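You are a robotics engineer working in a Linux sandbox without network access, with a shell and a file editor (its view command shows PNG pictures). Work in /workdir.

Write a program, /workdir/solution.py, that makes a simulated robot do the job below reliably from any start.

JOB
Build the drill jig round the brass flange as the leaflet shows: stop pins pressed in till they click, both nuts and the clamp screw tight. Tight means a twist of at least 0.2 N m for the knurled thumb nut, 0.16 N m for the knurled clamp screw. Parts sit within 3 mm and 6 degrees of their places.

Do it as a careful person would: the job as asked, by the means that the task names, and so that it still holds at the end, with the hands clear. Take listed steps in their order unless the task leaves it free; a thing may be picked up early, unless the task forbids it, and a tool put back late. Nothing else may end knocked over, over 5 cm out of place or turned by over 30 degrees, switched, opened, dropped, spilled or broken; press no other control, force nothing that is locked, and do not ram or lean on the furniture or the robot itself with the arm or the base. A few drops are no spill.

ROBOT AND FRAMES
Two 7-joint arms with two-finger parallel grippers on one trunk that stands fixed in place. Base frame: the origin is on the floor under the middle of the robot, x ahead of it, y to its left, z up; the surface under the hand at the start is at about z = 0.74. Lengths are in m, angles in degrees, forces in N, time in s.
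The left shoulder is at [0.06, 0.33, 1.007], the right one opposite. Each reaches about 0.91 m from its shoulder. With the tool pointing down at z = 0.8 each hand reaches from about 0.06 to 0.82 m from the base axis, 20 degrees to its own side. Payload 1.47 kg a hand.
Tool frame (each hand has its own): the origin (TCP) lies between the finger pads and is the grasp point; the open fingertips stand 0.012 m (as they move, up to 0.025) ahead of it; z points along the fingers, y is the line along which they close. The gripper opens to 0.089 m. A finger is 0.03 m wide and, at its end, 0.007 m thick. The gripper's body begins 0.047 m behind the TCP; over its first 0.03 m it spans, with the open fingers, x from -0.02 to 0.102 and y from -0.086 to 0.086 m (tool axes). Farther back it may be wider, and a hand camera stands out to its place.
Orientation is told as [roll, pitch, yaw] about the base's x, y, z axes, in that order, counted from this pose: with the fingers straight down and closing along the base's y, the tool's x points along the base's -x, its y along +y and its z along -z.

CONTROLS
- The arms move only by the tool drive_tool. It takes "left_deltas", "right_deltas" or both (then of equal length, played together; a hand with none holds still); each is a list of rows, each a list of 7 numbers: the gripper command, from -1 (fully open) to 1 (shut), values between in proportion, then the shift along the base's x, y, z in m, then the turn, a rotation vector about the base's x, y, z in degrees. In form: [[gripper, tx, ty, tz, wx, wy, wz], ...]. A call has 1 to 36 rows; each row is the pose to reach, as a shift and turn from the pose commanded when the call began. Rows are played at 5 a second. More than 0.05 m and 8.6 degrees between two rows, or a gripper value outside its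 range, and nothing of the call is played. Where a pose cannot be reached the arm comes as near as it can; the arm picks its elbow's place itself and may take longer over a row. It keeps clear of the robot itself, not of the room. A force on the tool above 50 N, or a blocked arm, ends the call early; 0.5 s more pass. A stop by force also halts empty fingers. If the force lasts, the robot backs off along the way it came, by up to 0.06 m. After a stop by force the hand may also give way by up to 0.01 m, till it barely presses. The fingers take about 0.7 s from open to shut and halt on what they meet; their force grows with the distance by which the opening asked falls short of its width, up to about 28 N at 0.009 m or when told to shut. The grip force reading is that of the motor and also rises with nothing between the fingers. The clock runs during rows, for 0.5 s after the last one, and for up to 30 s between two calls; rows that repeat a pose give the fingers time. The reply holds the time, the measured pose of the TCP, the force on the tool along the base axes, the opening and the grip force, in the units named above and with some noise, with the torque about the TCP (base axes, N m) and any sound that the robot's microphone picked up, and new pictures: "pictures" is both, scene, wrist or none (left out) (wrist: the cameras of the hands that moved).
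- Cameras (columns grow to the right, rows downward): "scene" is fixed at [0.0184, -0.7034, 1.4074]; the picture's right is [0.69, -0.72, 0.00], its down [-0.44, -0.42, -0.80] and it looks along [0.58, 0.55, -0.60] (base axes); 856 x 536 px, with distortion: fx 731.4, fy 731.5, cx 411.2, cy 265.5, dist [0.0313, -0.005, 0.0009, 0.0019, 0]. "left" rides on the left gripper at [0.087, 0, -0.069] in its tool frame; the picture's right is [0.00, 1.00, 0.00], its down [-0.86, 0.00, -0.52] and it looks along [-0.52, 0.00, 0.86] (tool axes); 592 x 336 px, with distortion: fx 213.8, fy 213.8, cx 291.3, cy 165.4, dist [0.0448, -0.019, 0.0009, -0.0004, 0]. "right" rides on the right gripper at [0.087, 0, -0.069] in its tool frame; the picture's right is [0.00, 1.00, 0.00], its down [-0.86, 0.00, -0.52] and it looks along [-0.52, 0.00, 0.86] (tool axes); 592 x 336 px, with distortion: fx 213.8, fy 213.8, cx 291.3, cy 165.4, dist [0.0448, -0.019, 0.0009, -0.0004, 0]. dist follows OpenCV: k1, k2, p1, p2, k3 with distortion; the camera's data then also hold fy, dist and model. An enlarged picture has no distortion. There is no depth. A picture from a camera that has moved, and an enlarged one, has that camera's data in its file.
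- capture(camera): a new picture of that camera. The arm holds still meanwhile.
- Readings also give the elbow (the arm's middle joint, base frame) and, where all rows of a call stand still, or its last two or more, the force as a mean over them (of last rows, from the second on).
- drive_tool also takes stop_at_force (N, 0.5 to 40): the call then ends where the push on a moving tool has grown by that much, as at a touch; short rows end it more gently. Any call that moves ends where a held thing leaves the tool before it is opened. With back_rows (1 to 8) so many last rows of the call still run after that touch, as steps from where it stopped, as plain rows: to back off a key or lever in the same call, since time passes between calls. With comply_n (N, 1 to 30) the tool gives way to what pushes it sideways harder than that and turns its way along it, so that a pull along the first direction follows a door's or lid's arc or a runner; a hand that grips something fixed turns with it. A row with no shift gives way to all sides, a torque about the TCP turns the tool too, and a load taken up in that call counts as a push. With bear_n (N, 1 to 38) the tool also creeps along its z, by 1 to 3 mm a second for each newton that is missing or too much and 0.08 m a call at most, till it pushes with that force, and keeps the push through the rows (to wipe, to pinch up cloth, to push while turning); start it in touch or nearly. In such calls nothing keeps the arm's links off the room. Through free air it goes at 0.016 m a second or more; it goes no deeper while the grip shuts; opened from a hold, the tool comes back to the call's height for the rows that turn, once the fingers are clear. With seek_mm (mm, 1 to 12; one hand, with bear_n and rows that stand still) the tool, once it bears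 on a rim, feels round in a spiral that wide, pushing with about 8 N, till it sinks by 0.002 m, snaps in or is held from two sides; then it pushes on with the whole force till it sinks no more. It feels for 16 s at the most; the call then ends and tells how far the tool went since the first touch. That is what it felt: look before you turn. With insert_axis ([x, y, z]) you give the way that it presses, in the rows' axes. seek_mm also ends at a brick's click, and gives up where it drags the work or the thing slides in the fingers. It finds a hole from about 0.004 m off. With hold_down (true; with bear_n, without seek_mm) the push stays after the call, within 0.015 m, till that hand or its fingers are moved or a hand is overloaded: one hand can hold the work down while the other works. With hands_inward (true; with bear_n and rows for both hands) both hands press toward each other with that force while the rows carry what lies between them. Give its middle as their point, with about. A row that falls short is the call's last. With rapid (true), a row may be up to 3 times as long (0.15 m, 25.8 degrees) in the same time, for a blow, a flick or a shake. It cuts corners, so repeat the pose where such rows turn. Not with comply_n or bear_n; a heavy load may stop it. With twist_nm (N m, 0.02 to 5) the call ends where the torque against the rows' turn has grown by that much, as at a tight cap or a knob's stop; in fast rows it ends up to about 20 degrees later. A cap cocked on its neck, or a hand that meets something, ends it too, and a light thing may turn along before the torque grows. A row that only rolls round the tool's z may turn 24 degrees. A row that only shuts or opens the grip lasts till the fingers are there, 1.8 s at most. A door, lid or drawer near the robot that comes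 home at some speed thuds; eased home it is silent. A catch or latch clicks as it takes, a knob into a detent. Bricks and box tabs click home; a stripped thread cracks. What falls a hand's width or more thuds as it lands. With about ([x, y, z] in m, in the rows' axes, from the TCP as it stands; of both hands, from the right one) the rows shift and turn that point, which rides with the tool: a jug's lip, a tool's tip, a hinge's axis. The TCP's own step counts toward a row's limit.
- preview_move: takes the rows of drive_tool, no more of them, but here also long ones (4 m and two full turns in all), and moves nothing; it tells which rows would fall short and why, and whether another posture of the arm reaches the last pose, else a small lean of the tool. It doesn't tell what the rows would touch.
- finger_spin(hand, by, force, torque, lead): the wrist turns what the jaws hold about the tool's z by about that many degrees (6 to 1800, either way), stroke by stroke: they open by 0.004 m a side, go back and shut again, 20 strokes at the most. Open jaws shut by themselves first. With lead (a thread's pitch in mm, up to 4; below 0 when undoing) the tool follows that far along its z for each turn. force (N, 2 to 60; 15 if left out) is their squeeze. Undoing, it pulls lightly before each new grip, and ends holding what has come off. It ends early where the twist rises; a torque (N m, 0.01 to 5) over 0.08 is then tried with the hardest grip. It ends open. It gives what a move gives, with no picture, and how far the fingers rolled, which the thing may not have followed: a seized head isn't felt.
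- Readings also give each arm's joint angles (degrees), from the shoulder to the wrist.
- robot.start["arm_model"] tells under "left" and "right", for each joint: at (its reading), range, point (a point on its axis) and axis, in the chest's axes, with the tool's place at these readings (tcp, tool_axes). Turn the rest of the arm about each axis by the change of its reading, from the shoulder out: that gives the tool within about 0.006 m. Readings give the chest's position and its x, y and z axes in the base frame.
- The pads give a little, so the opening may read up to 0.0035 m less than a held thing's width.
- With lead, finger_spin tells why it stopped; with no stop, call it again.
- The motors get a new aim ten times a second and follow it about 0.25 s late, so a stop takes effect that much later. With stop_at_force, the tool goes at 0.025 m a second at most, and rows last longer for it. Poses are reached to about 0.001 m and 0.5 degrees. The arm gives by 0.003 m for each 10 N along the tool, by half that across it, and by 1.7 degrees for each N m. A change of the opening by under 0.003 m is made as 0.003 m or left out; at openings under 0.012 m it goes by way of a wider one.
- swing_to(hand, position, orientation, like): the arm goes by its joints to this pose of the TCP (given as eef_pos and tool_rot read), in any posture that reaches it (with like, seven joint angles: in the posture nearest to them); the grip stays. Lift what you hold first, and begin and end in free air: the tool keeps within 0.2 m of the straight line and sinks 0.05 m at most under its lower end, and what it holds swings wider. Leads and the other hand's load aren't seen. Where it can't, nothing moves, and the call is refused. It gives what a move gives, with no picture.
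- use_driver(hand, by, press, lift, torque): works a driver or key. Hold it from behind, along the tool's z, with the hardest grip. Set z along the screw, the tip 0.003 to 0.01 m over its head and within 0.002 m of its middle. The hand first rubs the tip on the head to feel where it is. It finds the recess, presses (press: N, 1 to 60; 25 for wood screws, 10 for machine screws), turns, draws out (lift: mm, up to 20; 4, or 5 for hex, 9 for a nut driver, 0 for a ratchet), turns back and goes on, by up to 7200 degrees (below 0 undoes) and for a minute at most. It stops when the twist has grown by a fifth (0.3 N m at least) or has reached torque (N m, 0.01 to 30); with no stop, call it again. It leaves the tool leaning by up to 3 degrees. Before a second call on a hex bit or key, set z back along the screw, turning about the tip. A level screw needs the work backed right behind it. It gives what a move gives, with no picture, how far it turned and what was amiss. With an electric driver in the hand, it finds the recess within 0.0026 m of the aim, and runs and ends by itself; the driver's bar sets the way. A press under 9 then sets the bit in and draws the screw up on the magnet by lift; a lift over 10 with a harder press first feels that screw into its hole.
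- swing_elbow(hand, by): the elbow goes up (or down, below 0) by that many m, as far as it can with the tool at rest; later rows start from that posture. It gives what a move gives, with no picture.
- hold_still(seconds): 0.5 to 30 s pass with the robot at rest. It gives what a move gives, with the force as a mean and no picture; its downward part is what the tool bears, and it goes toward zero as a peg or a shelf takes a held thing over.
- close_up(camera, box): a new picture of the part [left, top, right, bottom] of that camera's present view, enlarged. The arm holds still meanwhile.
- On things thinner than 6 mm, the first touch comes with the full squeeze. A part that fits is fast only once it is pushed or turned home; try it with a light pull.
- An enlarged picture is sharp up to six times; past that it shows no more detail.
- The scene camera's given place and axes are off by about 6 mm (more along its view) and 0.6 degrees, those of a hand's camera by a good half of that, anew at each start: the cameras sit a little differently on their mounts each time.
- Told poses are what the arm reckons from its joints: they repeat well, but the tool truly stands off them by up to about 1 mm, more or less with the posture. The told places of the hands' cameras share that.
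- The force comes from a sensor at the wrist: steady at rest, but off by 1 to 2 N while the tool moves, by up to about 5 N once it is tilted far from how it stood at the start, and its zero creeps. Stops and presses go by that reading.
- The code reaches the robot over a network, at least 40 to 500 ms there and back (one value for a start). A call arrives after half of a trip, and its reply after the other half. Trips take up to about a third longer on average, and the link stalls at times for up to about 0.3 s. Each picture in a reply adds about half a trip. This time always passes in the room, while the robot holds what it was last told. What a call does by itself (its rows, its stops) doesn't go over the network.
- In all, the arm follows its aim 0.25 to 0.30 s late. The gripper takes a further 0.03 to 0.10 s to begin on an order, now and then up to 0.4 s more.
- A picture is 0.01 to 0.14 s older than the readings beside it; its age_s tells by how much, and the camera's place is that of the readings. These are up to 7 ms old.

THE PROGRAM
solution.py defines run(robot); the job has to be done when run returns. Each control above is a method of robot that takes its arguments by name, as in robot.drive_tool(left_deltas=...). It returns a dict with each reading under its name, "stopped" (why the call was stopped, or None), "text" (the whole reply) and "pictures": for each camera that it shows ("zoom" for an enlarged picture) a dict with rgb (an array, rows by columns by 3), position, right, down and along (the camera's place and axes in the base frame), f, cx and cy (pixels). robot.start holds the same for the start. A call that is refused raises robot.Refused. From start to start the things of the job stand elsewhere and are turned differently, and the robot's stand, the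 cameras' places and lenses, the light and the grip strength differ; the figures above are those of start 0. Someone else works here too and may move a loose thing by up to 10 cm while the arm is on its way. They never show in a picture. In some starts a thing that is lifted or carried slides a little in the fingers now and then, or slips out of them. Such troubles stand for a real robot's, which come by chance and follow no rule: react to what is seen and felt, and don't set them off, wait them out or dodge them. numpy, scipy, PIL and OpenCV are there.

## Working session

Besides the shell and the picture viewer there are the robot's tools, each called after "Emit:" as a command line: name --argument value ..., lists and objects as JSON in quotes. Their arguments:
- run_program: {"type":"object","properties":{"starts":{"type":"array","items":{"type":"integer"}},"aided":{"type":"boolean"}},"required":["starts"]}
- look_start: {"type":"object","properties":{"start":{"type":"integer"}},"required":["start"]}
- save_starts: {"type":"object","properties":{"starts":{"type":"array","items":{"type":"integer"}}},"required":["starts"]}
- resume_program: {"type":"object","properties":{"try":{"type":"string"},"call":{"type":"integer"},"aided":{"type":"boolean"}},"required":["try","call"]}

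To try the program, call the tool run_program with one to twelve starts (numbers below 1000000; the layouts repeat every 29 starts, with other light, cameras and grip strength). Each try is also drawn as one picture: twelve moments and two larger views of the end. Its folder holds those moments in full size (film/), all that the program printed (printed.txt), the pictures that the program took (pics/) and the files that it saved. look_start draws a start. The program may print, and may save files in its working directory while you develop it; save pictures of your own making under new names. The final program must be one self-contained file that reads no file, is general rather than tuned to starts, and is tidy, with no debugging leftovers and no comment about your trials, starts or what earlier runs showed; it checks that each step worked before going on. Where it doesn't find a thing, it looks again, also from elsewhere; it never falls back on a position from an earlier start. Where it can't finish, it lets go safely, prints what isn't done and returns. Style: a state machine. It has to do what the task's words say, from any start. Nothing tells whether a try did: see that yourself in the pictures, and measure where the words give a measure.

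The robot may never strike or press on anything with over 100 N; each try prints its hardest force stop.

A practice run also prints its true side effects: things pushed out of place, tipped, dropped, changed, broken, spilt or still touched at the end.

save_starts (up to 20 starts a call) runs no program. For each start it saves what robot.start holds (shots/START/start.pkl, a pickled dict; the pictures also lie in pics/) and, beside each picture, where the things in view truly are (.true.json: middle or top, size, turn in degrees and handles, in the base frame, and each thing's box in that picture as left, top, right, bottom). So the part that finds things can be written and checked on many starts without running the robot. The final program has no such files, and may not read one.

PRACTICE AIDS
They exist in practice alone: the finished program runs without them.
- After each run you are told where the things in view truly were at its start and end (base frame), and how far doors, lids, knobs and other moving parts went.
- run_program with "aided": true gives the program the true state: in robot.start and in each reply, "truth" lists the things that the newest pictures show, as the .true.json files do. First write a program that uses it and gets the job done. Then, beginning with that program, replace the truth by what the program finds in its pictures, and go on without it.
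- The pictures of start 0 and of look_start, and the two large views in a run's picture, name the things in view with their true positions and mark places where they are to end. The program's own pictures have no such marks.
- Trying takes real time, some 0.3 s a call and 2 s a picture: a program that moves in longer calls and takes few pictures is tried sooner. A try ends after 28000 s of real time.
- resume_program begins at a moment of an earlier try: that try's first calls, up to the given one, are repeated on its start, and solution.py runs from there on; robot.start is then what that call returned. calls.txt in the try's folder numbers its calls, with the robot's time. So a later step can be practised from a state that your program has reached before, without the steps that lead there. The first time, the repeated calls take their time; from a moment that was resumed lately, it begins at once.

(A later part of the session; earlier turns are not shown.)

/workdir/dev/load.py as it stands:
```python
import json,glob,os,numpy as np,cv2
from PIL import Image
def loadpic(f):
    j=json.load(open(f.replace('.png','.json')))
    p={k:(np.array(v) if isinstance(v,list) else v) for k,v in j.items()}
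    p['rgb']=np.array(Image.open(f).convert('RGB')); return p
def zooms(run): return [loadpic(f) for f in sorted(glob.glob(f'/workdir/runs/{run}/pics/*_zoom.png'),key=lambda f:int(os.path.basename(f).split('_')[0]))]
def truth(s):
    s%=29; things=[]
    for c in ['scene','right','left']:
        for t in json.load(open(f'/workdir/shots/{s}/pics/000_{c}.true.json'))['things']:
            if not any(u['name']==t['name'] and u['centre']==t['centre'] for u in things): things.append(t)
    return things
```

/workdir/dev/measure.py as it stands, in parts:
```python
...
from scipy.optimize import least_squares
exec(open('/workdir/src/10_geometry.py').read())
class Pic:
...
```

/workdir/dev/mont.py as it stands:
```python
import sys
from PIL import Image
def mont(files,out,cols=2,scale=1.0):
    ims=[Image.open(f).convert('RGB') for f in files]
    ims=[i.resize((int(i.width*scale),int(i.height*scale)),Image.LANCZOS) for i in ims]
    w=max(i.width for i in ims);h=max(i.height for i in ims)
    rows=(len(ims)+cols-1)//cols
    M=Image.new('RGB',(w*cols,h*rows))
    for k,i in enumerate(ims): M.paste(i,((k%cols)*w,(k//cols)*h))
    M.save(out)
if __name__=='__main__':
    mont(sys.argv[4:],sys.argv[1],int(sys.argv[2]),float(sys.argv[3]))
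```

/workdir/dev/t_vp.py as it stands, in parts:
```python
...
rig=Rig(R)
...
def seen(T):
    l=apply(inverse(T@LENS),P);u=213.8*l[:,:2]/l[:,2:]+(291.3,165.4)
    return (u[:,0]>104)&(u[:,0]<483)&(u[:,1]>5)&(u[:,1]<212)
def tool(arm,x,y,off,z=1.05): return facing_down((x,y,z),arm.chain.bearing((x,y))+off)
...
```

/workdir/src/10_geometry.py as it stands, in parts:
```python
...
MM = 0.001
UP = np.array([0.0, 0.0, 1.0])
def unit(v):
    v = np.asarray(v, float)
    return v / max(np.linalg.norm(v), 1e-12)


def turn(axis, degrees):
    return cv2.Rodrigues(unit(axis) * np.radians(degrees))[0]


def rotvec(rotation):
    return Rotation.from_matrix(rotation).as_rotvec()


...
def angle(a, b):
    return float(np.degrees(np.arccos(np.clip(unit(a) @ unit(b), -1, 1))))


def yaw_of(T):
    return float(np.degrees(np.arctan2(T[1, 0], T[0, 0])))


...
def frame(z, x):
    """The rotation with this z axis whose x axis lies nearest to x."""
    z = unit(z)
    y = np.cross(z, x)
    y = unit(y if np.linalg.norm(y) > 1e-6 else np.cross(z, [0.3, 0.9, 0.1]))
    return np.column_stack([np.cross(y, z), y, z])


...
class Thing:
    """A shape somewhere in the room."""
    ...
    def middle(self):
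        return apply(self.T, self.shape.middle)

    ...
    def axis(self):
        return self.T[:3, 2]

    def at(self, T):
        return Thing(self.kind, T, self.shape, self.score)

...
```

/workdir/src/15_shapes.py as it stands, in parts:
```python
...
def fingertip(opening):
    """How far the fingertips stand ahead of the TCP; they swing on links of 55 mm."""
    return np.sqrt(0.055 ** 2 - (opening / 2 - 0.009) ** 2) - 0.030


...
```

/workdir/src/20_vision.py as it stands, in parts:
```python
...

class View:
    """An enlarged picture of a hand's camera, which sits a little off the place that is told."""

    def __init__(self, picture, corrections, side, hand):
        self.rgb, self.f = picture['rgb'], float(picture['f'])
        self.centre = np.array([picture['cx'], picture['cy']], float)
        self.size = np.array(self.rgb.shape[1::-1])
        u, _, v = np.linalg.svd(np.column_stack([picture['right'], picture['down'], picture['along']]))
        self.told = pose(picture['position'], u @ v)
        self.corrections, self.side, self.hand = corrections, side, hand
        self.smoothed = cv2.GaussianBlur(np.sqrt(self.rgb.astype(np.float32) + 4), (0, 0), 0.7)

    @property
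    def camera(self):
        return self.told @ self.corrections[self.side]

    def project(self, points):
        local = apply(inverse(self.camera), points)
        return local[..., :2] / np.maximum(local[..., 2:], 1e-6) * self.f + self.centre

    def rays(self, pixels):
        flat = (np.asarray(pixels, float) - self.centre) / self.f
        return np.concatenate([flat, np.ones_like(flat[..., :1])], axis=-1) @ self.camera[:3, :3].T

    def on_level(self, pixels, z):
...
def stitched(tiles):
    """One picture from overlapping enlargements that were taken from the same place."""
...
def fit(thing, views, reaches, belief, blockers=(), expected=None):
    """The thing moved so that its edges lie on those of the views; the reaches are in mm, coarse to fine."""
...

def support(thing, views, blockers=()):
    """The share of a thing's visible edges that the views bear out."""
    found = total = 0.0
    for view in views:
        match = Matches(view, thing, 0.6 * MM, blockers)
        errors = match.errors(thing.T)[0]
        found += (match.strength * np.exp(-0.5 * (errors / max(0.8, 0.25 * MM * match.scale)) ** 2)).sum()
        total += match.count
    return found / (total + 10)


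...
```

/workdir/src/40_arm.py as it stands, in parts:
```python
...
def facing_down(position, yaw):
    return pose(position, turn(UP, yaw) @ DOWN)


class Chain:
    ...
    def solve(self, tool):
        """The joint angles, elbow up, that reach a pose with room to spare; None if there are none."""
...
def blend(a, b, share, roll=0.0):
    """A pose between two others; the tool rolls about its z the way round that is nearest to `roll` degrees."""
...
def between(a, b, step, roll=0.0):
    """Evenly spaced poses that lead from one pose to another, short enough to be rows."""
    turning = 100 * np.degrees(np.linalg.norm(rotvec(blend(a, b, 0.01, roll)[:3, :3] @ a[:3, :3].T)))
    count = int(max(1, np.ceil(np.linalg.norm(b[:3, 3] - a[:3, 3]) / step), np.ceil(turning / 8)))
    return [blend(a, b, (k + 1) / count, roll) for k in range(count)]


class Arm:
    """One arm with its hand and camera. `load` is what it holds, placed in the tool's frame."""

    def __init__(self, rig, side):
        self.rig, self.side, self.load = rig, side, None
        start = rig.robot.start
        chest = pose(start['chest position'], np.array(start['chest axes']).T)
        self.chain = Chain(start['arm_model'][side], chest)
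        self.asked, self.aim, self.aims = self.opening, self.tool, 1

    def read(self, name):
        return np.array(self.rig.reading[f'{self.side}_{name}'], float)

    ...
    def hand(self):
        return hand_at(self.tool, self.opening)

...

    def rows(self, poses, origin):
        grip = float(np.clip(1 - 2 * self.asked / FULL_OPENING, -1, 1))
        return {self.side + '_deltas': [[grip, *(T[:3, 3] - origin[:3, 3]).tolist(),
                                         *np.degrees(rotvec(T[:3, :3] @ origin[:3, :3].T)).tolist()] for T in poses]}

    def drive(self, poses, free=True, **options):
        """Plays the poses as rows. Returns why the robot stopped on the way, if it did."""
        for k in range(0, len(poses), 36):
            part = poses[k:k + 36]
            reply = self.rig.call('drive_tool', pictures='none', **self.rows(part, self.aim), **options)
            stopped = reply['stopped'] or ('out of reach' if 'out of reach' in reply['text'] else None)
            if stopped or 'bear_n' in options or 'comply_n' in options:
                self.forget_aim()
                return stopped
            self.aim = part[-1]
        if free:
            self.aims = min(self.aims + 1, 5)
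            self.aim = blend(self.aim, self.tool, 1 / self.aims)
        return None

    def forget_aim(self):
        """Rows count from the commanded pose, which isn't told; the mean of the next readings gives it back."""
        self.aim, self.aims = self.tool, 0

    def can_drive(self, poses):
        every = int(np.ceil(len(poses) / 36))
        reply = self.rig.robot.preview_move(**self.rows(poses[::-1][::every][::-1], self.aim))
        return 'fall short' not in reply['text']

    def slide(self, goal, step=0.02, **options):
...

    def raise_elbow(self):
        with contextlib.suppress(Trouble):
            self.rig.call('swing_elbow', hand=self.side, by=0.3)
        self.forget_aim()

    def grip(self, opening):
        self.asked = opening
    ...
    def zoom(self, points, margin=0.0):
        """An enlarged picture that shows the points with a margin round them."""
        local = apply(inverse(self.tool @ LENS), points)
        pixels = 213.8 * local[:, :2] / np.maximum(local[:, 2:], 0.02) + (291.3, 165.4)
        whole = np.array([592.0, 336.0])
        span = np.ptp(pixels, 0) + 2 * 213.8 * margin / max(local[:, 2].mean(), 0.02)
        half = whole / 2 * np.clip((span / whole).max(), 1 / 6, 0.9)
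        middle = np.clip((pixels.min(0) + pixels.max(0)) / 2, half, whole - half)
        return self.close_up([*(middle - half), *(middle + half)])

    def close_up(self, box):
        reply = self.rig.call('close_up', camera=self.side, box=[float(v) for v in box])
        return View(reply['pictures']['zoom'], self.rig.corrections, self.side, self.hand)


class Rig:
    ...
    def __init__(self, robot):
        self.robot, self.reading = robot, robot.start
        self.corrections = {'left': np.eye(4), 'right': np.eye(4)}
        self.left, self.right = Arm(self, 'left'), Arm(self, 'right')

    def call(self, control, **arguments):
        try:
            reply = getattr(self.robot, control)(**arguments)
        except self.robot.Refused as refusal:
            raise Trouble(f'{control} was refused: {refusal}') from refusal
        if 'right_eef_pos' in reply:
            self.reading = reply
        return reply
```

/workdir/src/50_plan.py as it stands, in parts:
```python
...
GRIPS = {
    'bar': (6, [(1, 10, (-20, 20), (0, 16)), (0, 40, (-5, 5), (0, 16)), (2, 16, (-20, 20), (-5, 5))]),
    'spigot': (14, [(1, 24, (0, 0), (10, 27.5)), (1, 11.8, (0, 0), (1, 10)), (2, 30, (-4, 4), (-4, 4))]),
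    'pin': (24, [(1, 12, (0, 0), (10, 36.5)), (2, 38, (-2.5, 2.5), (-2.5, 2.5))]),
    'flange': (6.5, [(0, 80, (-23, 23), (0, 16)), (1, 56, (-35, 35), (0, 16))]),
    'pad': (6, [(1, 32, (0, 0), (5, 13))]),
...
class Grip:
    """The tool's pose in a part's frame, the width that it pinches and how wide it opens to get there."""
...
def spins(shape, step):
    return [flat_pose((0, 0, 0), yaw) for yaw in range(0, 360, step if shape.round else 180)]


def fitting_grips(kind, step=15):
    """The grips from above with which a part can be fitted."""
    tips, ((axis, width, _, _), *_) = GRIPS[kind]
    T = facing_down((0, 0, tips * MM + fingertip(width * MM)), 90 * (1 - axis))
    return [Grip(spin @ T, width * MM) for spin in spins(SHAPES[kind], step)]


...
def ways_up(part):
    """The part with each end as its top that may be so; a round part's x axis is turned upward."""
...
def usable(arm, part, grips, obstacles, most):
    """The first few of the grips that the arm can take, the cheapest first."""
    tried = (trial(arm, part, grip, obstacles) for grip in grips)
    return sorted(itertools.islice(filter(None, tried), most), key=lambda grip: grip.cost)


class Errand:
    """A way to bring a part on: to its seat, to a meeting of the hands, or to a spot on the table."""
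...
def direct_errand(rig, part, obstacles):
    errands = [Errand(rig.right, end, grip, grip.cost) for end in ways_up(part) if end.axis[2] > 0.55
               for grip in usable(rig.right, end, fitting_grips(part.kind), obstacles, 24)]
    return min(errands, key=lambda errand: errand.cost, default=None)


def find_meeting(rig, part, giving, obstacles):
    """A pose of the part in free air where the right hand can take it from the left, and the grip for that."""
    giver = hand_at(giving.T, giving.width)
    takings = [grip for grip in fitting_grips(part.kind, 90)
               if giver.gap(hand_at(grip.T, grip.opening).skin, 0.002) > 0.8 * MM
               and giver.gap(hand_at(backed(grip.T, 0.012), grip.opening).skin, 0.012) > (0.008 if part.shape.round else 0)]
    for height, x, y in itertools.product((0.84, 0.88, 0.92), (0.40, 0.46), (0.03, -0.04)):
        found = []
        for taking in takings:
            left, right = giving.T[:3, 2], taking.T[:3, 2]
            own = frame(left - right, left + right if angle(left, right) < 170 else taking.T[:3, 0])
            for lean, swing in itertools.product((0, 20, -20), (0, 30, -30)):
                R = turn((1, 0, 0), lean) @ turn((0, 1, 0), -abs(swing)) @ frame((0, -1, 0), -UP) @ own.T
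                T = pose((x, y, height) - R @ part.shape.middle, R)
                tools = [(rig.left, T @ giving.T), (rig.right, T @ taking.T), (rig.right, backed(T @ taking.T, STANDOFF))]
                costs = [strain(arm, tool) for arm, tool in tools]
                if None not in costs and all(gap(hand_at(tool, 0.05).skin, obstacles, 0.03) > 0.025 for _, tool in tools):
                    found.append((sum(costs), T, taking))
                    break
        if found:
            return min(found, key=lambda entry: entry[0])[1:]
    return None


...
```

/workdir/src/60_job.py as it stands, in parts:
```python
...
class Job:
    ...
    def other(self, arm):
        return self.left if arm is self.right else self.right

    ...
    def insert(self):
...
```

```bash
cd /workdir && awk '$1>=222 && $1<=246' runs/021_start0/moves.txt | cut -c1-620; awk '$1>=584 && $1<=600' runs/023_start0/moves.txt | cut -c1-300
```

```text
225 preview_move left 33 {}  ['left hand would fall short: row 27, 28, 29, 30, 31, 32, 33 (row 27: joint 7 at its end (1 is at the shoulder); short by 0.003 m and 56.0 degrees; another posture of the arm reaches the last pose)']
226 swing_elbow left 0 {'hand': 'left', 'by': 0.3} [0.6857, 0.0702, 0.792] [0.0, 0.7, 35.5] [0.4, 0.0, 0.6] [0.01, 0.04, 0.01] 0.0115 [7.5, 56.4, 25.3, 65.1, -22.7, 63.6, -111.6] t=349.8 ['left hand out of reach, approached as far as the arm can: row 1']
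227 preview_move left 33 {}  ['left hand would fall short: row 27, 28, 29, 30, 31, 32, 33 (row 27: joint 7 at its end (1 is at the shoulder); short by 0.001 m and 57.0 degrees; another posture of the arm reaches the last pose)']
228 drive_tool left 5 {} [0.6853, 0.0699, 0.9197] [0.1, 0.8, 35.5] [0.4, 0.2, 0.4] [-0.02, 0.04, 0.0] 0.0115 [9.0, 50.3, 27.0, 54.1, -20.1, 79.9, -113.7] t=351.9 []
229 drive_tool left 6 {} [0.5005, 0.0712, 1.0002] [0.0, 0.8, 35.6] [0.5, 0.2, 0.4] [-0.01, 0.06, 0.0] 0.0115 [-3.3, 8.6, 35.8, 102.9, -4.5, 70.5, -110.7] t=354.0 []
230 swing_to left 0 {'hand': 'left', 'position': [0.45, 0.0548193762862583, 1.0], 'orientation': [1.1747503393729013e-07, -45.043858586686504, -90.00000016361766]} [0.4501, 0.0547, 1.0001] [0.4, -45.1, -90.4] [0.6, 0.1, 0.0] [0.02, 0.03, -0.06] 0.0115 [19.3, -9.3, 0.3, 131.7, 55.0, 54.6, 76.9] t=358.8 []
231 preview_move left 4 {}  ['every row is in reach']
232 drive_tool left 5 {} [0.3996, 0.0555, 0.845] [-0.3, -45.0, -89.7] [0.2, 0.3, 0.1] [0.02, -0.01, -0.03] 0.0115 [22.5, 1.5, 3.1, 145.2, 78.0, 40.7, 49.8] t=360.8 []
233 preview_move right 10 {}  ['every row is in reach']
234 drive_tool right 11 {} [0.3995, -0.0321, 0.9017] [-44.9, -0.4, -180.0] [-0.1, 0.4, 0.1] [-0.07, -0.07, 0.03] 0.0418 [-6.4, -6.7, 33.9, 143.4, 72.6, 45.0, -27.9] t=363.9 []
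235 close_up right
236 drive_tool right 4 {} [0.3989, -0.0162, 0.8877] [-44.1, 0.5, 179.4] [0.1, 0.1, 0.2] [-0.06, -0.05, 0.05] 0.0256 [-4.5, -3.5, 36.1, 142.7, 75.2, 39.2, -28.9] t=365.7 []
237 drive_tool right 8 {'stop_at_force': 5} [0.3989, 0.0118, 0.8592] [-44.1, 0.5, 179.5] [0.1, 0.0, 0.0] [-0.02, -0.05, 0.07] 0.0256 [-1.5, 5.2, 38.6, 139.8, 79.3, 31.1, -32.8] t=368.0 []
238 close_up right
239 drive_tool right 1 {} [0.3998, 0.0118, 0.8595] [-44.1, 0.5, 179.4] [0.1, -0.4, -0.2] [-0.06, -0.04, 0.03] 0.0115 [-1.6, 5.3, 38.5, 139.6, 79.1, 31.0, -32.7] t=369.4 []
240 drive_tool left 1 {} [0.3999, 0.0556, 0.8453] [-0.3, -45.0, -89.7] [0.7, 0.2, 0.1] [0.01, 0.03, -0.08] 0.0238 [22.5, 1.5, 3.0, 145.2, 78.0, 40.7, 49.8] t=370.9 []
241 drive_tool left 3 {} [0.3997, 0.0903, 0.8807] [-0.3, -45.0, -89.7] [1.1, -0.2, 0.3] [0.06, 0.09, -0.14] 0.0238 [19.1, -6.6, 0.0, 147.8, 68.4, 46.0, 55.8] t=372.2 []
242 preview_move left 14 {}  ['every row is in reach']
243 drive_tool left 15 {} [0.3006, 0.3, 0.9805] [-0.1, 0.1, 175.2] [0.8, 0.2, 0.0] [-0.02, 0.09, 0.0] 0.0238 [11.6, -48.7, -3.4, 153.4, -2.7, 75.1, 5.2] t=376.1 []
244 preview_move right 13 {}  ['every row is in reach']
245 drive_tool right 14 {} [0.5813, -0.2125, 0.8318] [0.1, -2.1, -165.1] [0.2, 0.1, 0.0] [-0.01, 0.01, 0.01] 0.0115 [-6.6, 24.6, 21.3, 109.3, -11.5, 50.3, 5.7] t=380.0 []
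246 close_up right
584 drive_tool left 5 {} [0.3853, -0.0466, 0.7947] [0.1, -9.6, 89.8] [0.4, 0.5, 0.0] [-0.08, 0.05, 0.03] 0.0144 [36.0, 25.4, 16.5, 113.4, -16.7, 51.0, -27.2] t=986.8 []
585 preview_move left 27 {}  ['every row is in reach']
586 drive_tool left 28 {} [0.4002, 0.0556, 0.8468] [0.1, -45.0, -90.2] [0.1, -0.1, 0.7] [0.13, -0.01, 0.0] 0.0144 [18.3, 1.3, 7.3, 145.2, 77.7, 40.6, 49.7] t=993.3 []
587 preview_move right 10 {}  ['every row is in reach']
588 drive_tool right 11 {} [0.3999, -0.034, 0.9038] [-45.0, 0.0, 179.7] [0.5, -0.9, -0.2] [0.11, -0.02, 0.11] 0.0511 [14.5, -6.4, 13.5, 143.9, 71.2, 42.7, -27.2] t=996.4 []
589 close_up right
590 drive_tool right 4 {} [0.4, -0.0196, 0.8898] [-45.0, -0.1, -180.0] [0.4, -0.4, -0.2] [0.05, -0.04, 0.11] 0.0353 [15.7, -2.9, 14.7, 142.6, 73.9, 40.1, -29.2] t=998.2 []
591 drive_tool right 9 {'stop_at_force': 5} [0.4001, 0.0089, 0.8613] [-45.0, -0.1, -180.0] [0.6, -0.6, 0.0] [0.04, -0.02, 0.13] 0.0353 [18.1, 4.2, 17.2, 139.6, 80.0, 34.9, -33.7] t=1000.9 []
592 close_up right
593 drive_tool right 1 {} [0.4001, 0.0086, 0.8612] [-45.0, -0.1, -180.0] [0.6, -0.6, 0.1] [-0.04, -0.02, 0.08] 0.0205 [18.1, 4.2, 17.1, 139.7, 80.0, 34.9, -33.7] t=1002.5 []
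594 drive_tool left 1 {} [0.4001, 0.0556, 0.8467] [0.2, -44.9, -90.3] [0.6, 0.0, 0.5] [0.05, 0.04, -0.05] 0.0266 [18.3, 1.3, 7.3, 145.2, 77.7, 40.6, 49.7] t=1003.6 []
595 drive_tool left 3 {} [0.3998, 0.0917, 0.8813] [0.2, -44.9, -90.3] [0.4, 0.6, 0.5] [-0.02, 0.02, -0.03] 0.0266 [14.8, -6.8, 4.0, 147.9, 68.5, 46.4, 55.3] t=1004.9 []
596 preview_move left 14 {}  ['every row is in reach']
597 drive_tool left 15 {} [0.3007, 0.3001, 0.9807] [-0.1, -0.1, 174.9] [0.1, 0.3, 0.5] [-0.04, 0.0, 0.02] 0.0266 [10.5, -48.4, -2.6, 153.3, -2.2, 75.2, 4.2] t=1008.8 []
598 preview_move right 6 {}  ['every row is in reach']
599 drive_tool right 7 {} [0.5328, -0.2076, 0.8764] [-0.2, 0.3, -179.9] [0.1, -0.3, -0.3] [0.04, -0.04, 0.03] 0.0205 [12.0, 9.6, 2.6, 121.1, -0.4, 49.0, 14.7] t=1011.4 []
600 close_up right
```

```bash
cd /workdir && cat > dev/t_vp2.py <<'E'
from t_vp import *
import itertools
seed=int(sys.argv[1]);rng=np.random.default_rng(seed)
A=[rig.left]*3+[rig.right]*4
W=np.where((P[:,1]>.16)|(P[:,0]>.9),.4,1.)
def val(q):
    T=[tool(a,*r) for a,r in zip(A,q)];S=[seen(t) for t in T];E=[(t@LENS)[:3,3] for t in T]
    D=[(P-e)/np.linalg.norm(P-e,axis=1,keepdims=True) for e in E]
    best=np.zeros(len(P))
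    for i,j in itertools.combinations(range(len(T)),2):
        best=np.maximum(best,S[i]*S[j]*np.minimum(np.linalg.norm(D[i]-D[j],axis=1)/0.45,1))
    near=np.max([s*np.clip(0.47/np.linalg.norm(P-e,axis=1),0,1)**2 for s,e in zip(S,E)],0)
    n=sum(s.astype(int) for s in S)
    m=lambda v:np.average(v,weights=W)
    return 2*m(near)+m(best)+0.1*m(n>=3),m(n>=1),m(n>=2),m(best),m(near)
for sl,sr in ((1,1),(-1,-1),(1,-1),(-1,1)):
    q=np.array([[.66,.1,40*sl],[.37,.1,40*sl],[.5,-.05,40*sl],[.37,-.45,40*sr],[.66,-.45,40*sr],[.66,-.18,40*sr],[.37,-.18,40*sr]])
    best=val(q)
    for it in range(3000):
        k=rng.integers(7);r=q.copy();r[k]+=rng.normal(size=3)*(.04,.05,20);r[k]=np.round(r[k],2);r[k,2]=round(r[k,2]/5)*5
        if not 35<=r[k,2]*(sl if k<3 else sr)<=200 or r[k,0]>.68 or r[k,0]<.3 or not -.58<r[k,1]<.3: continue
        v=val(r)
        if v>best and A[k].chain.solve(tool(A[k],*r[k])) is not None: best,q=v,r
    print(sl,sr,np.round(best,3),q.tolist(),flush=True)
E
cd dev && (python t_vp2.py 0 > ../tmp/vp0.txt & python t_vp2.py 1 > ../tmp/vp1.txt; wait); cat ../tmp/vp0.txt ../tmp/vp1.txt
python - <<'E'
import sys;sys.path.insert(0,'/workdir/dev')
from lib import *
import pickle
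for s in range(29):
    ps=[Thing(k,T,score=sc) for k,T,sc in pickle.load(open(f'/workdir/tmp/cal/parts{s}.pkl','rb'))]
    print(s,[(p.kind[:2],round((p.T[2,3]-.74)*1000,1),round(angle(p.axis,UP))) for p in ps if p.kind in('nut','washer')],[(p.middle[:2].round(2).tolist(),round(angle(p.axis,UP))) for p in ps if p.kind=='screw'])
E
```

```text
1 1 [3.008 0.998 0.983 0.972 0.994] [[0.67, 0.13, 35.0], [0.31, -0.15, 70.0], [0.43, -0.02, 75.0], [0.45, -0.56, 95.0], [0.64, -0.57, 135.0], [0.63, -0.34, 90.0], [0.62, -0.05, 80.0]]
-1 -1 [3.011 0.999 0.979 0.974 0.995] [[0.64, 0.16, -95.0], [0.44, 0.21, -40.0], [0.49, -0.1, -45.0], [0.49, -0.45, -55.0], [0.68, -0.38, -85.0], [0.68, -0.16, -35.0], [0.36, -0.27, -65.0]]
1 -1 [2.989 0.997 0.977 0.962 0.993] [[0.67, 0.15, 35.0], [0.31, -0.05, 45.0], [0.48, -0.02, 130.0], [0.46, -0.43, -60.0], [0.68, -0.4, -40.0], [0.68, -0.15, -35.0], [0.32, -0.31, -40.0]]
-1 1 [3.033 0.999 0.993 0.991 0.996] [[0.63, 0.2, -100.0], [0.44, 0.21, -40.0], [0.48, -0.16, -50.0], [0.3, -0.48, 75.0], [0.62, -0.56, 130.0], [0.68, -0.36, 40.0], [0.63, -0.12, 75.0]]
1 1 [3.014 0.999 0.979 0.977 0.993] [[0.64, 0.07, 40.0], [0.3, -0.03, 40.0], [0.4, -0.15, 95.0], [0.42, -0.57, 95.0], [0.63, -0.56, 130.0], [0.66, -0.11, 100.0], [0.67, -0.29, 35.0]]
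-1 -1 [2.997 0.999 0.965 0.954 0.996] [[0.67, 0.15, -105.0], [0.5, 0.21, -55.0], [0.53, -0.07, -35.0], [0.45, -0.45, -55.0], [0.68, -0.44, -45.0], [0.68, -0.21, -40.0], [0.3, -0.22, -35.0]]
1 -1 [2.995 1.    0.973 0.953 0.995] [[0.66, 0.09, 35.0], [0.34, -0.03, 50.0], [0.56, -0.02, 125.0], [0.48, -0.37, -65.0], [0.68, -0.46, -40.0], [0.68, -0.18, -35.0], [0.3, -0.25, -35.0]]
-1 1 [3.031 0.999 0.993 0.992 0.994] [[0.68, 0.21, -105.0], [0.48, 0.18, -50.0], [0.58, -0.05, -40.0], [0.44, -0.57, 95.0], [0.66, -0.54, 125.0], [0.68, -0.28, 35.0], [0.44, -0.2, 165.0]]
0 [('nu', np.float64(23.3), 1), ('nu', np.float64(23.1), 0), ('wa', np.float64(31.8), 4), ('wa', np.float64(32.0), 4)] [([0.69, -0.5], 68)]
1 [('nu', np.float64(22.8), 1), ('nu', np.float64(23.2), 2), ('wa', np.float64(31.8), 5), ('wa', np.float64(31.4), 2)] [([0.57, -0.38], 90)]
2 [('nu', np.float64(23.3), 1), ('nu', np.float64(23.4), 2), ('wa', np.float64(32.1), 5), ('wa', np.float64(31.9), 4)] [([0.66, -0.4], 90)]
3 [('nu', np.float64(23.5), 1), ('nu', np.float64(23.6), 1), ('wa', np.float64(32.1), 1), ('wa', np.float64(31.8), 0)] [([0.73, -0.34], 91)]
4 [('nu', np.float64(22.8), 0), ('nu', np.float64(22.5), 0), ('wa', np.float64(31.9), 3), ('wa', np.float64(32.0), 2)] [([0.79, -0.51], 179)]
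5 [('nu', np.float64(19.6), 4), ('wa', np.float64(27.5), 8), ('wa', np.float64(27.3), 10)] [([0.76, -0.29], 90)]
6 [('nu', np.float64(23.0), 1), ('nu', np.float64(22.7), 1), ('wa', np.float64(31.2), 4), ('wa', np.float64(31.3), 4)] [([0.63, -0.3], 89)]
7 [('nu', np.float64(22.2), 1), ('nu', np.float64(22.4), 1), ('wa', np.float64(31.5), 5), ('wa', np.float64(31.3), 5)] [([0.76, -0.22], 88)]
8 [('nu', np.float64(21.9), 1), ('nu', np.float64(22.0), 1), ('wa', np.float64(31.2), 4), ('wa', np.float64(30.9), 4)] [([0.82, -0.47], 90)]
9 [('nu', np.float64(23.3), 0), ('nu', np.float64(23.2), 1), ('wa', np.float64(31.8), 2), ('wa', np.float64(32.3), 4)] [([0.81, -0.48], 91)]
10 [('nu', np.float64(22.7), 2), ('nu', np.float64(22.7), 2), ('wa', np.float64(31.4), 3), ('wa', np.float64(31.6), 5)] [([0.67, -0.5], 177)]
11 [('nu', np.float64(23.8), 1), ('wa', np.float64(32.5), 3), ('nu', np.float64(23.9), 4), ('wa', np.float64(32.1), 1)] [([0.6, -0.34], 180)]
12 [('nu', np.float64(22.3), 2), ('nu', np.float64(21.8), 1), ('wa', np.float64(31.2), 2), ('wa', np.float64(30.7), 2)] [([0.69, -0.3], 91)]
13 [('nu', np.float64(23.3), 2), ('nu', np.float64(22.7), 3), ('wa', np.float64(31.7), 2), ('wa', np.float64(31.7), 4)] [([0.78, -0.43], 89)]
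14 [('nu', np.float64(23.2), 4), ('nu', np.float64(22.7), 3), ('wa', np.float64(31.8), 3), ('wa', np.float64(32.2), 3)] [([0.8, -0.54], 91)]
15 [('nu', np.float64(22.8), 1), ('nu', np.float64(22.9), 1), ('wa', np.float64(31.3), 2), ('wa', np.float64(31.0), 2)] [([0.71, -0.3], 90)]
16 [('nu', np.float64(22.7), 1), ('nu', np.float64(22.7), 1), ('wa', np.float64(31.5), 4), ('wa', np.float64(31.6), 2)] [([0.75, -0.46], 89)]
17 [('nu', np.float64(23.4), 0), ('nu', np.float64(23.4), 0), ('wa', np.float64(32.3), 1), ('wa', np.float64(32.4), 3)] [([0.81, -0.2], 89)]
18 [('wa', np.float64(29.1), 5), ('wa', np.float64(31.3), 3), ('nu', np.float64(22.1), 4), ('nu', np.float64(20.2), 1)] [([0.72, -0.56], 70)]
19 [('nu', np.float64(22.7), 2), ('wa', np.float64(31.4), 2), ('wa', np.float64(31.3), 2), ('nu', np.float64(23.0), 4)] [([0.45, -0.52], 91)]
20 [('nu', np.float64(23.1), 1), ('nu', np.float64(23.1), 2), ('wa', np.float64(30.9), 1), ('wa', np.float64(31.1), 4)] [([0.72, -0.47], 91)]
21 [('nu', np.float64(23.4), 0), ('nu', np.float64(23.4), 1), ('wa', np.float64(32.1), 2), ('wa', np.float64(31.7), 1)] [([0.63, -0.29], 92)]
22 [('nu', np.float64(23.2), 1), ('nu', np.float64(23.4), 0), ('wa', np.float64(32.7), 2), ('wa', np.float64(32.6), 2)] [([0.53, -0.31], 90)]
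23 [('nu', np.float64(23.0), 1), ('nu', np.float64(23.0), 1), ('wa', np.float64(31.5), 5), ('wa', np.float64(31.5), 3)] [([0.75, -0.29], 90)]
24 [('nu', np.float64(21.6), 0), ('wa', np.float64(30.7), 1), ('nu', np.float64(21.3), 1), ('wa', np.float64(30.8), 1)] [([0.68, -0.49], 91)]
25 [('nu', np.float64(22.5), 2), ('nu', np.float64(22.2), 3), ('wa', np.float64(31.0), 3), ('wa', np.float64(32.1), 4)] [([0.82, -0.31], 91)]
26 [('nu', np.float64(22.7), 1), ('wa', np.float64(31.5), 4), ('wa', np.float64(31.0), 5), ('nu', np.float64(23.0), 1)] [([0.69, -0.22], 91)]
27 [('nu', np.float64(22.7), 1), ('nu', np.float64(23.1), 2), ('wa', np.float64(31.2), 4), ('wa', np.float64(31.6), 3)] [([0.78, -0.52], 90)]
28 [('nu', np.float64(22.5), 1), ('nu', np.float64(22.6), 2), ('wa', np.float64(31.2), 3), ('wa', np.float64(31.6), 4)] [([0.76, -0.46], 90)]
```

```bash
cd /workdir && ls shots/4 shots/4/pics && python dev/mont.py tmp/a.png 2 0.8 shots/4/pics/000_scene.png shots/8/pics/000_scene.png shots/14/pics/000_scene.png shots/19/pics/000_scene.png
```

```text
shots/4:
pics
start.pkl

shots/4/pics:
000_left.json
000_left.png
000_left.true.json
000_right.json
000_right.png
000_right.true.json
000_scene.json
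000_scene.png
000_scene.true.json
```

View /workdir/tmp/a.png

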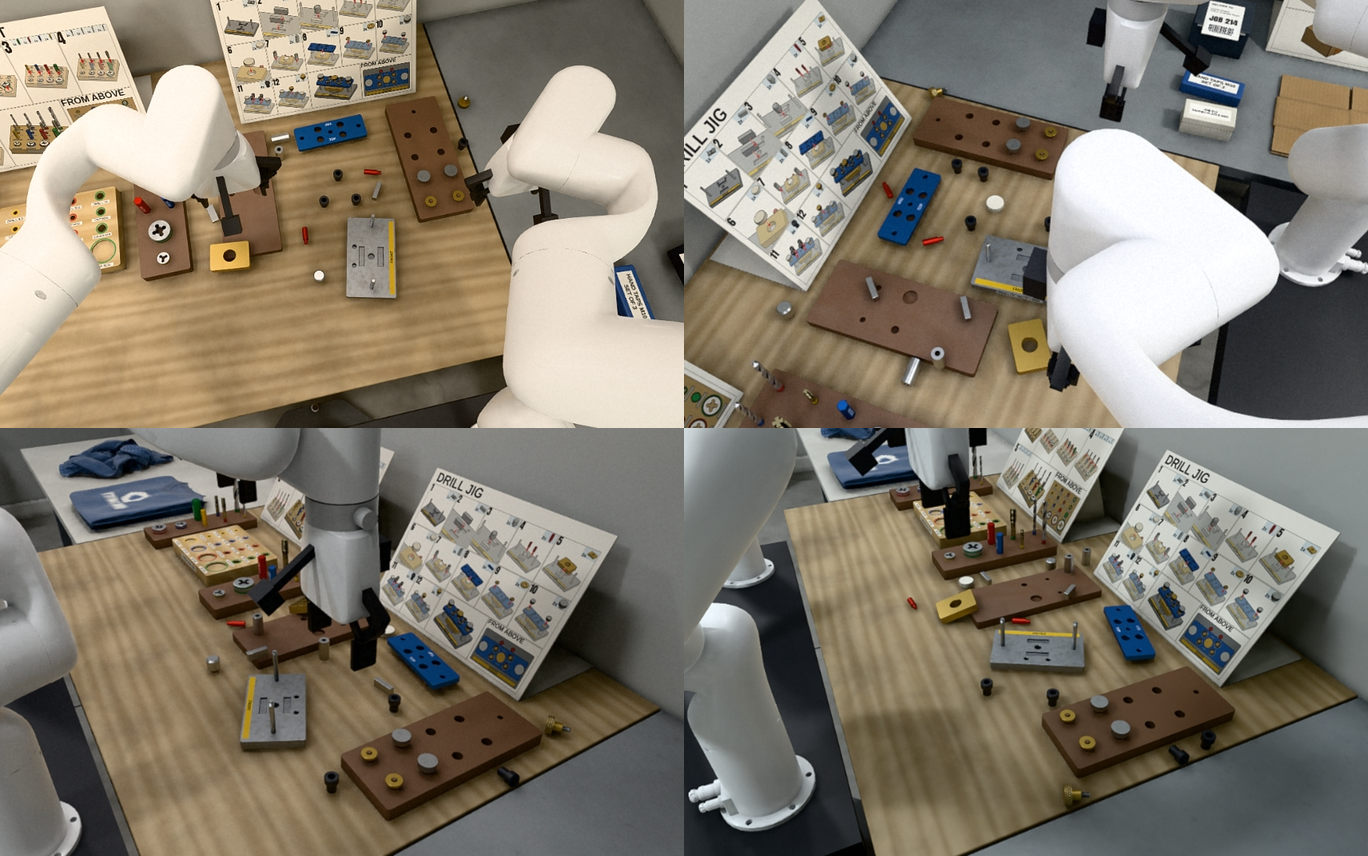

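```bash
cd /workdir && cp -r src tmp/src_023 && python - <<'E'
import re
def sub(f,a,b,n=1):
    s=open(f).read();assert s.count(a)>=1,(f,a);open(f,'w').write(s.replace(a,b,n))
# ---- geometry
f='src/10_geometry.py'
sub(f,'''def yaw_of(T):''','''def turn_between(a, b):
    return float(np.degrees(np.linalg.norm(rotvec(b[:3, :3] @ a[:3, :3].T))))


def yaw_of(T):''')
# ---- vision
f='src/20_vision.py'
sub(f,'''def support(thing, views''','''def best_fit(thing, guesses, views, belief, blockers=(), enough=0.62):
    """The thing fitted where it is expected or, if the views don't bear that out well, from the best of other poses."""
    seen = fit(thing, views, COARSE + FINE, belief, blockers)
    if seen.score < enough:
        tried = [fit(thing.at(T), views, (3, 2, 1), belief, blockers) for T in guesses]
        others = [fit(other, views, FINE, belief, blockers) for other in sorted(tried, key=lambda other: -other.score)[:3]]
        seen = max([seen, *others], key=lambda other: other.score - 0.04 * (other is not seen))
    return seen


def support(thing, views''')
sub(f,'''class View:''','''COARSE, FINE = (3, 2), (1.5, 1, 0.6, 0.4)


class View:''')
# ---- arm
f='src/40_arm.py'
sub(f,'''    turning = 100 * np.degrees(np.linalg.norm(rotvec(blend(a, b, 0.01, roll)[:3, :3] @ a[:3, :3].T)))
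''','''    turning = 100 * turn_between(a, blend(a, b, 0.01, roll))
''')
sub(f,'''    def rows(self, poses, origin):
        grip = float(np.clip(1 - 2 * self.asked / FULL_OPENING, -1, 1))
        return {self.side + '_deltas': [[grip, *(T[:3, 3] - origin[:3, 3]).tolist(),
                                         *np.degrees(rotvec(T[:3, :3] @ origin[:3, :3].T)).tolist()] for T in poses]}
''','''    def rows(self, poses):
        """The poses as rows, whose turns count on past a half turn."""
        grip, rows, last = float(np.clip(1 - 2 * self.asked / FULL_OPENING, -1, 1)), [], np.zeros(3)
        for T in poses:
            short = np.degrees(rotvec(T[:3, :3] @ self.aim[:3, :3].T))
            last = min(short, short - 360 * unit(short), key=lambda turning: np.linalg.norm(turning - last))
            rows.append([grip, *(T[:3, 3] - self.aim[:3, 3]).tolist(), *last.tolist()])
        return {self.side + '_deltas': rows}
''')
sub(f,'''        for k in range(0, len(poses), 36):
            part = poses[k:k + 36]
            reply = self.rig.call('drive_tool', pictures='none', **self.rows(part, self.aim), **options)
            stopped = reply['stopped'] or ('out of reach' if 'out of reach' in reply['text'] else None)
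            if stopped or 'bear_n' in options or 'comply_n' in options:
                self.forget_aim()
                return stopped
            self.aim = part[-1]
''','''        while poses:
            part = poses[:1] + list(itertools.takewhile(lambda T: turn_between(self.aim, T) < 170, poses[1:36]))
            reply = self.rig.call('drive_tool', pictures='none', **self.rows(part), **options)
            stopped = reply['stopped'] or ('out of reach' if 'out of reach' in reply['text'] else None)
            if stopped:
                self.forget_aim()
                return stopped
            self.aim, poses = part[-1], poses[len(part):]
''')
sub(f,'''        reply = self.rig.robot.preview_move(**self.rows(poses[::-1][::every][::-1], self.aim))
        return 'fall short' not in reply['text']
''','''        return 'fall short' not in self.rig.call('preview_move', **self.rows(poses[::-1][::every][::-1]))['text']
''')
sub(f,'''    def raise_elbow(self):
        with contextlib.suppress(Trouble):
            self.rig.call('swing_elbow', hand=self.side, by=0.3)
        self.forget_aim()

''','')
sub(f,'''        return self.close_up([*(middle - half), *(middle + half)])

    def close_up(self, box):
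        reply = self.rig.call('close_up', camera=self.side, box=[float(v) for v in box])
        return View(reply['pictures']['zoom'], self.rig.corrections, self.side, self.hand)
''','''        return self.view(self.close_up([*(middle - half), *(middle + half)]))

    def overview(self):
        """An enlarged picture of all that lies under the hand."""
        return self.view(stitched([self.close_up((u, v, u + 197, v + 112)) for v in (0, 108) for u in (98, 292)]))

    def close_up(self, box):
        return self.rig.call('close_up', camera=self.side, box=[float(v) for v in box])['pictures']['zoom']

    def view(self, picture):
        return View(picture, self.rig.corrections, self.side, self.hand)
''')
sub(f,'''        self.robot, self.reading = robot, robot.start
''','''        self.robot, self.reading, self.clicks = robot, robot.start, 0
''')
sub(f,'''            self.reading = reply
        return reply''','''            self.reading = reply
        self.clicks += 'snap' in reply['text']
        return reply''')
sub(f,'''        self.rig, self.side, self.load = rig, side, None
''','''        self.rig, self.side, self.load, self.pinch = rig, side, None, None
''')
sub(f,'''    """One arm with its hand and camera. `load` is what it holds, placed in the tool's frame."""''','''    """One arm with its hand and camera. `load` is what it holds, placed in the tool's frame, and `pinch` the grip."""''')
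sub(f,'''    def rows(self, poses):''','''    @property
    def has_lost_load(self):
        return self.load is not None and self.opening < self.pinch.width - 0.005

    def rows(self, poses):''')
# ---- plan
f='src/50_plan.py'
sub(f,'''            for lean, swing in itertools.product((0, 20, -20), (0, 30, -30)):
                R = turn((1, 0, 0), lean) @ turn((0, 1, 0), -abs(swing)) @ frame((0, -1, 0), -UP) @ own.T''','''            for lean, swing in itertools.product((0, 20, -20), (0, -30)):
                R = turn(X_AXIS, lean) @ turn(Y_AXIS, swing) @ frame((0, -1, 0), -UP) @ own.T''')
sub(f,'''def fitting_grips(kind, step=15):
    """The grips from above with which a part can be fitted."""
    tips, ((axis, width, _, _), *_) = GRIPS[kind]
    T = facing_down((0, 0, tips * MM + fingertip(width * MM)), 90 * (1 - axis))
    return [Grip(spin @ T, width * MM) for spin in spins(SHAPES[kind], step)]
''','''def fitting_grips(kind, step=15, higher=0.0):
    """The grips from above with which a part can be fitted."""
    tips, ((axis, width, _, _), *_) = GRIPS[kind]
    T = facing_down((0, 0, (tips + higher) * MM + fingertip(width * MM)), 90 * (1 - axis))
    return [Grip(spin @ T, width * MM, higher) for spin in spins(SHAPES[kind], step)]
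''')
sub(f,'''    errands = [Errand(rig.right, end, grip, grip.cost) for end in ways_up(part) if end.axis[2] > 0.55
               for grip in usable(rig.right, end, fitting_grips(part.kind), obstacles, 24)]
    return min(errands, key=lambda errand: errand.cost, default=None)
''','''    for higher in (0.0, 2.3):
        errands = [Errand(rig.right, end, grip, grip.cost) for end in ways_up(part) if end.axis[2] > 0.55
                   for grip in usable(rig.right, end, fitting_grips(part.kind, higher=higher), obstacles, 24)]
        if errands:
            return min(errands, key=lambda errand: errand.cost)
    return None
''')
E
sed -n '/def blobs/,$p' src/30_detect.py | head -5; cat tmp/cal/parts5.log | head -40; cat tmp/cal/parts16.log | grep brass
```

```text
    def blobs(self, stuff, known):
        """The patches of a stuff that the known things don't account for: (area, view, pixel), the largest first."""
        found = []
        for view in self.views:
            mask = (self.stuffs[view][stuff] > 128) & ~self.hidden[view] & ~covered(view, known, 0.0015)
blob red 373.498 [ 0.45  -0.016  0.76 ] ('pin', np.float64(0.61), array([ 0.455, -0.022,  0.744]))
blob red 372.208 [ 0.461 -0.112  0.76 ] ('pin', np.float64(0.53), array([ 0.466, -0.121,  0.745]))
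blob black 1358.648 [ 0.658 -0.483  0.76 ] ('bush', np.float64(0.52), array([ 0.658, -0.487,  0.754]))
blob black 534.368 [ 0.435 -0.166  0.76 ] ('bush', np.float64(0.53), array([ 0.435, -0.168,  0.753]))
blob black 367.801 [ 0.688 -0.29   0.76 ] ('bush', np.float64(0.44), array([ 0.687, -0.293,  0.753]))
blob black 300.302 [ 0.464 -0.229  0.76 ] ('bush', np.float64(0.53), array([ 0.462, -0.23 ,  0.753]))
blob black 249.401 [ 0.338 -0.669  0.76 ] ('bush', np.float64(0.24), array([ 0.35 , -0.678,  0.751]))
blob black 220.654 [ 0.657 -0.069  0.76 ] None
blob black 174.487 [ 0.321 -0.566  0.76 ] ('bush', np.float64(0.21), array([ 0.333, -0.569,  0.751]))
blob black 172.962 [ 0.683 -0.288  0.76 ] ('bush', np.float64(0.45), array([ 0.687, -0.292,  0.753]))
blob black 167.91 [ 0.678 -0.413  0.76 ] None
blob black 134.14 [ 0.735 -0.414  0.76 ] None
blob black 130.849 [ 0.691 -0.284  0.76 ] ('bush', np.float64(0.46), array([ 0.687, -0.292,  0.753]))
blob black 127.334 [ 0.678 -0.353  0.76 ] None
blob black 120.584 [ 0.404 -0.468  0.76 ] None
blob black 107.285 [ 0.686 -0.298  0.76 ] ('bush', np.float64(0.45), array([ 0.687, -0.292,  0.753]))
blob black 106.284 [ 0.676 -0.354  0.76 ] None
blob black 103.874 [ 0.681 -0.29   0.76 ] ('bush', np.float64(0.45), array([ 0.687, -0.292,  0.753]))
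blob black 101.92 [ 0.735 -0.355  0.76 ] None
blob black 95.429 [ 0.681 -0.294  0.76 ] ('bush', np.float64(0.46), array([ 0.687, -0.292,  0.753]))
blob black 72.819 [ 0.378 -0.468  0.76 ] None
blob black 70.145 [ 0.681 -0.183  0.76 ] None
blob black 62.998 [ 0.574 -0.444  0.76 ] None
blob black 54.336 [0.648 0.109 0.76 ] None
blob black 53.554 [ 0.858 -0.482  0.76 ] None
blob black 52.679 [ 0.68  -0.166  0.76 ] None
blob black 51.392 [ 0.674 -0.413  0.76 ] None
blob black 50.162 [ 0.683 -0.149  0.76 ] None
blob black 49.549 [0.648 0.091 0.76 ] None
blob black 49.139 [ 0.514 -0.483  0.76 ] None
blob black 46.97 [ 0.479 -0.483  0.76 ] None
blob black 34.864 [ 0.951 -0.483  0.76 ] ('bush', np.float64(0.21), array([ 0.969, -0.473,  0.752]))
blob brass 4611.738 [ 0.652 -0.032  0.76 ] ('flange', np.float64(0.59), array([ 0.653, -0.027,  0.765]))
blob brass 373.814 [ 0.761 -0.282  0.76 ] ('screw', np.float64(0.48), array([ 0.763, -0.29 ,  0.753]))
blob brass 370.864 [ 0.575 -0.35   0.76 ] ('washer', np.float64(0.36), array([ 0.561, -0.354,  0.77 ]))
blob brass 369.373 [ 0.573 -0.413  0.76 ] ('washer', np.float64(0.39), array([ 0.56 , -0.415,  0.769]))
blob brass 356.701 [ 0.572 -0.363  0.76 ] ('washer', np.float64(0.35), array([ 0.563, -0.355,  0.771]))
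blob brass 350.078 [ 0.57  -0.425  0.76 ] ('washer', np.float64(0.39), array([ 0.56 , -0.415,  0.77 ]))
blob brass 319.083 [ 0.755 -0.453  0.76 ] None
blob brass 196.509 [ 0.593 -0.448  0.76 ] None
blob brass 2376.368 [0.487 0.051 0.76 ] ('flange', np.float64(0.39), array([0.48 , 0.054, 0.749]))
blob brass 2159.992 [0.49  0.053 0.76 ] ('flange', np.float64(0.4), array([0.484, 0.042, 0.765]))
blob brass 382.357 [ 0.56  -0.348  0.76 ] ('washer', np.float64(0.65), array([ 0.551, -0.353,  0.774]))
blob brass 371.344 [ 0.56  -0.411  0.76 ] ('washer', np.float64(0.66), array([ 0.551, -0.413,  0.774]))
blob brass 148.361 [ 0.925 -0.386  0.76 ] None
blob brass 138.194 [ 0.953 -0.392  0.76 ] ('screw', np.float64(0.2), array([ 0.965, -0.384,  0.75 ]))
blob brass 120.263 [ 0.745 -0.461  0.76 ] ('screw', np.float64(0.57), array([ 0.747, -0.46 ,  0.752]))
blob brass 67.688 [ 0.899 -0.384  0.76 ] None
blob brass 51.025 [ 0.733 -0.114  0.76 ] None
```

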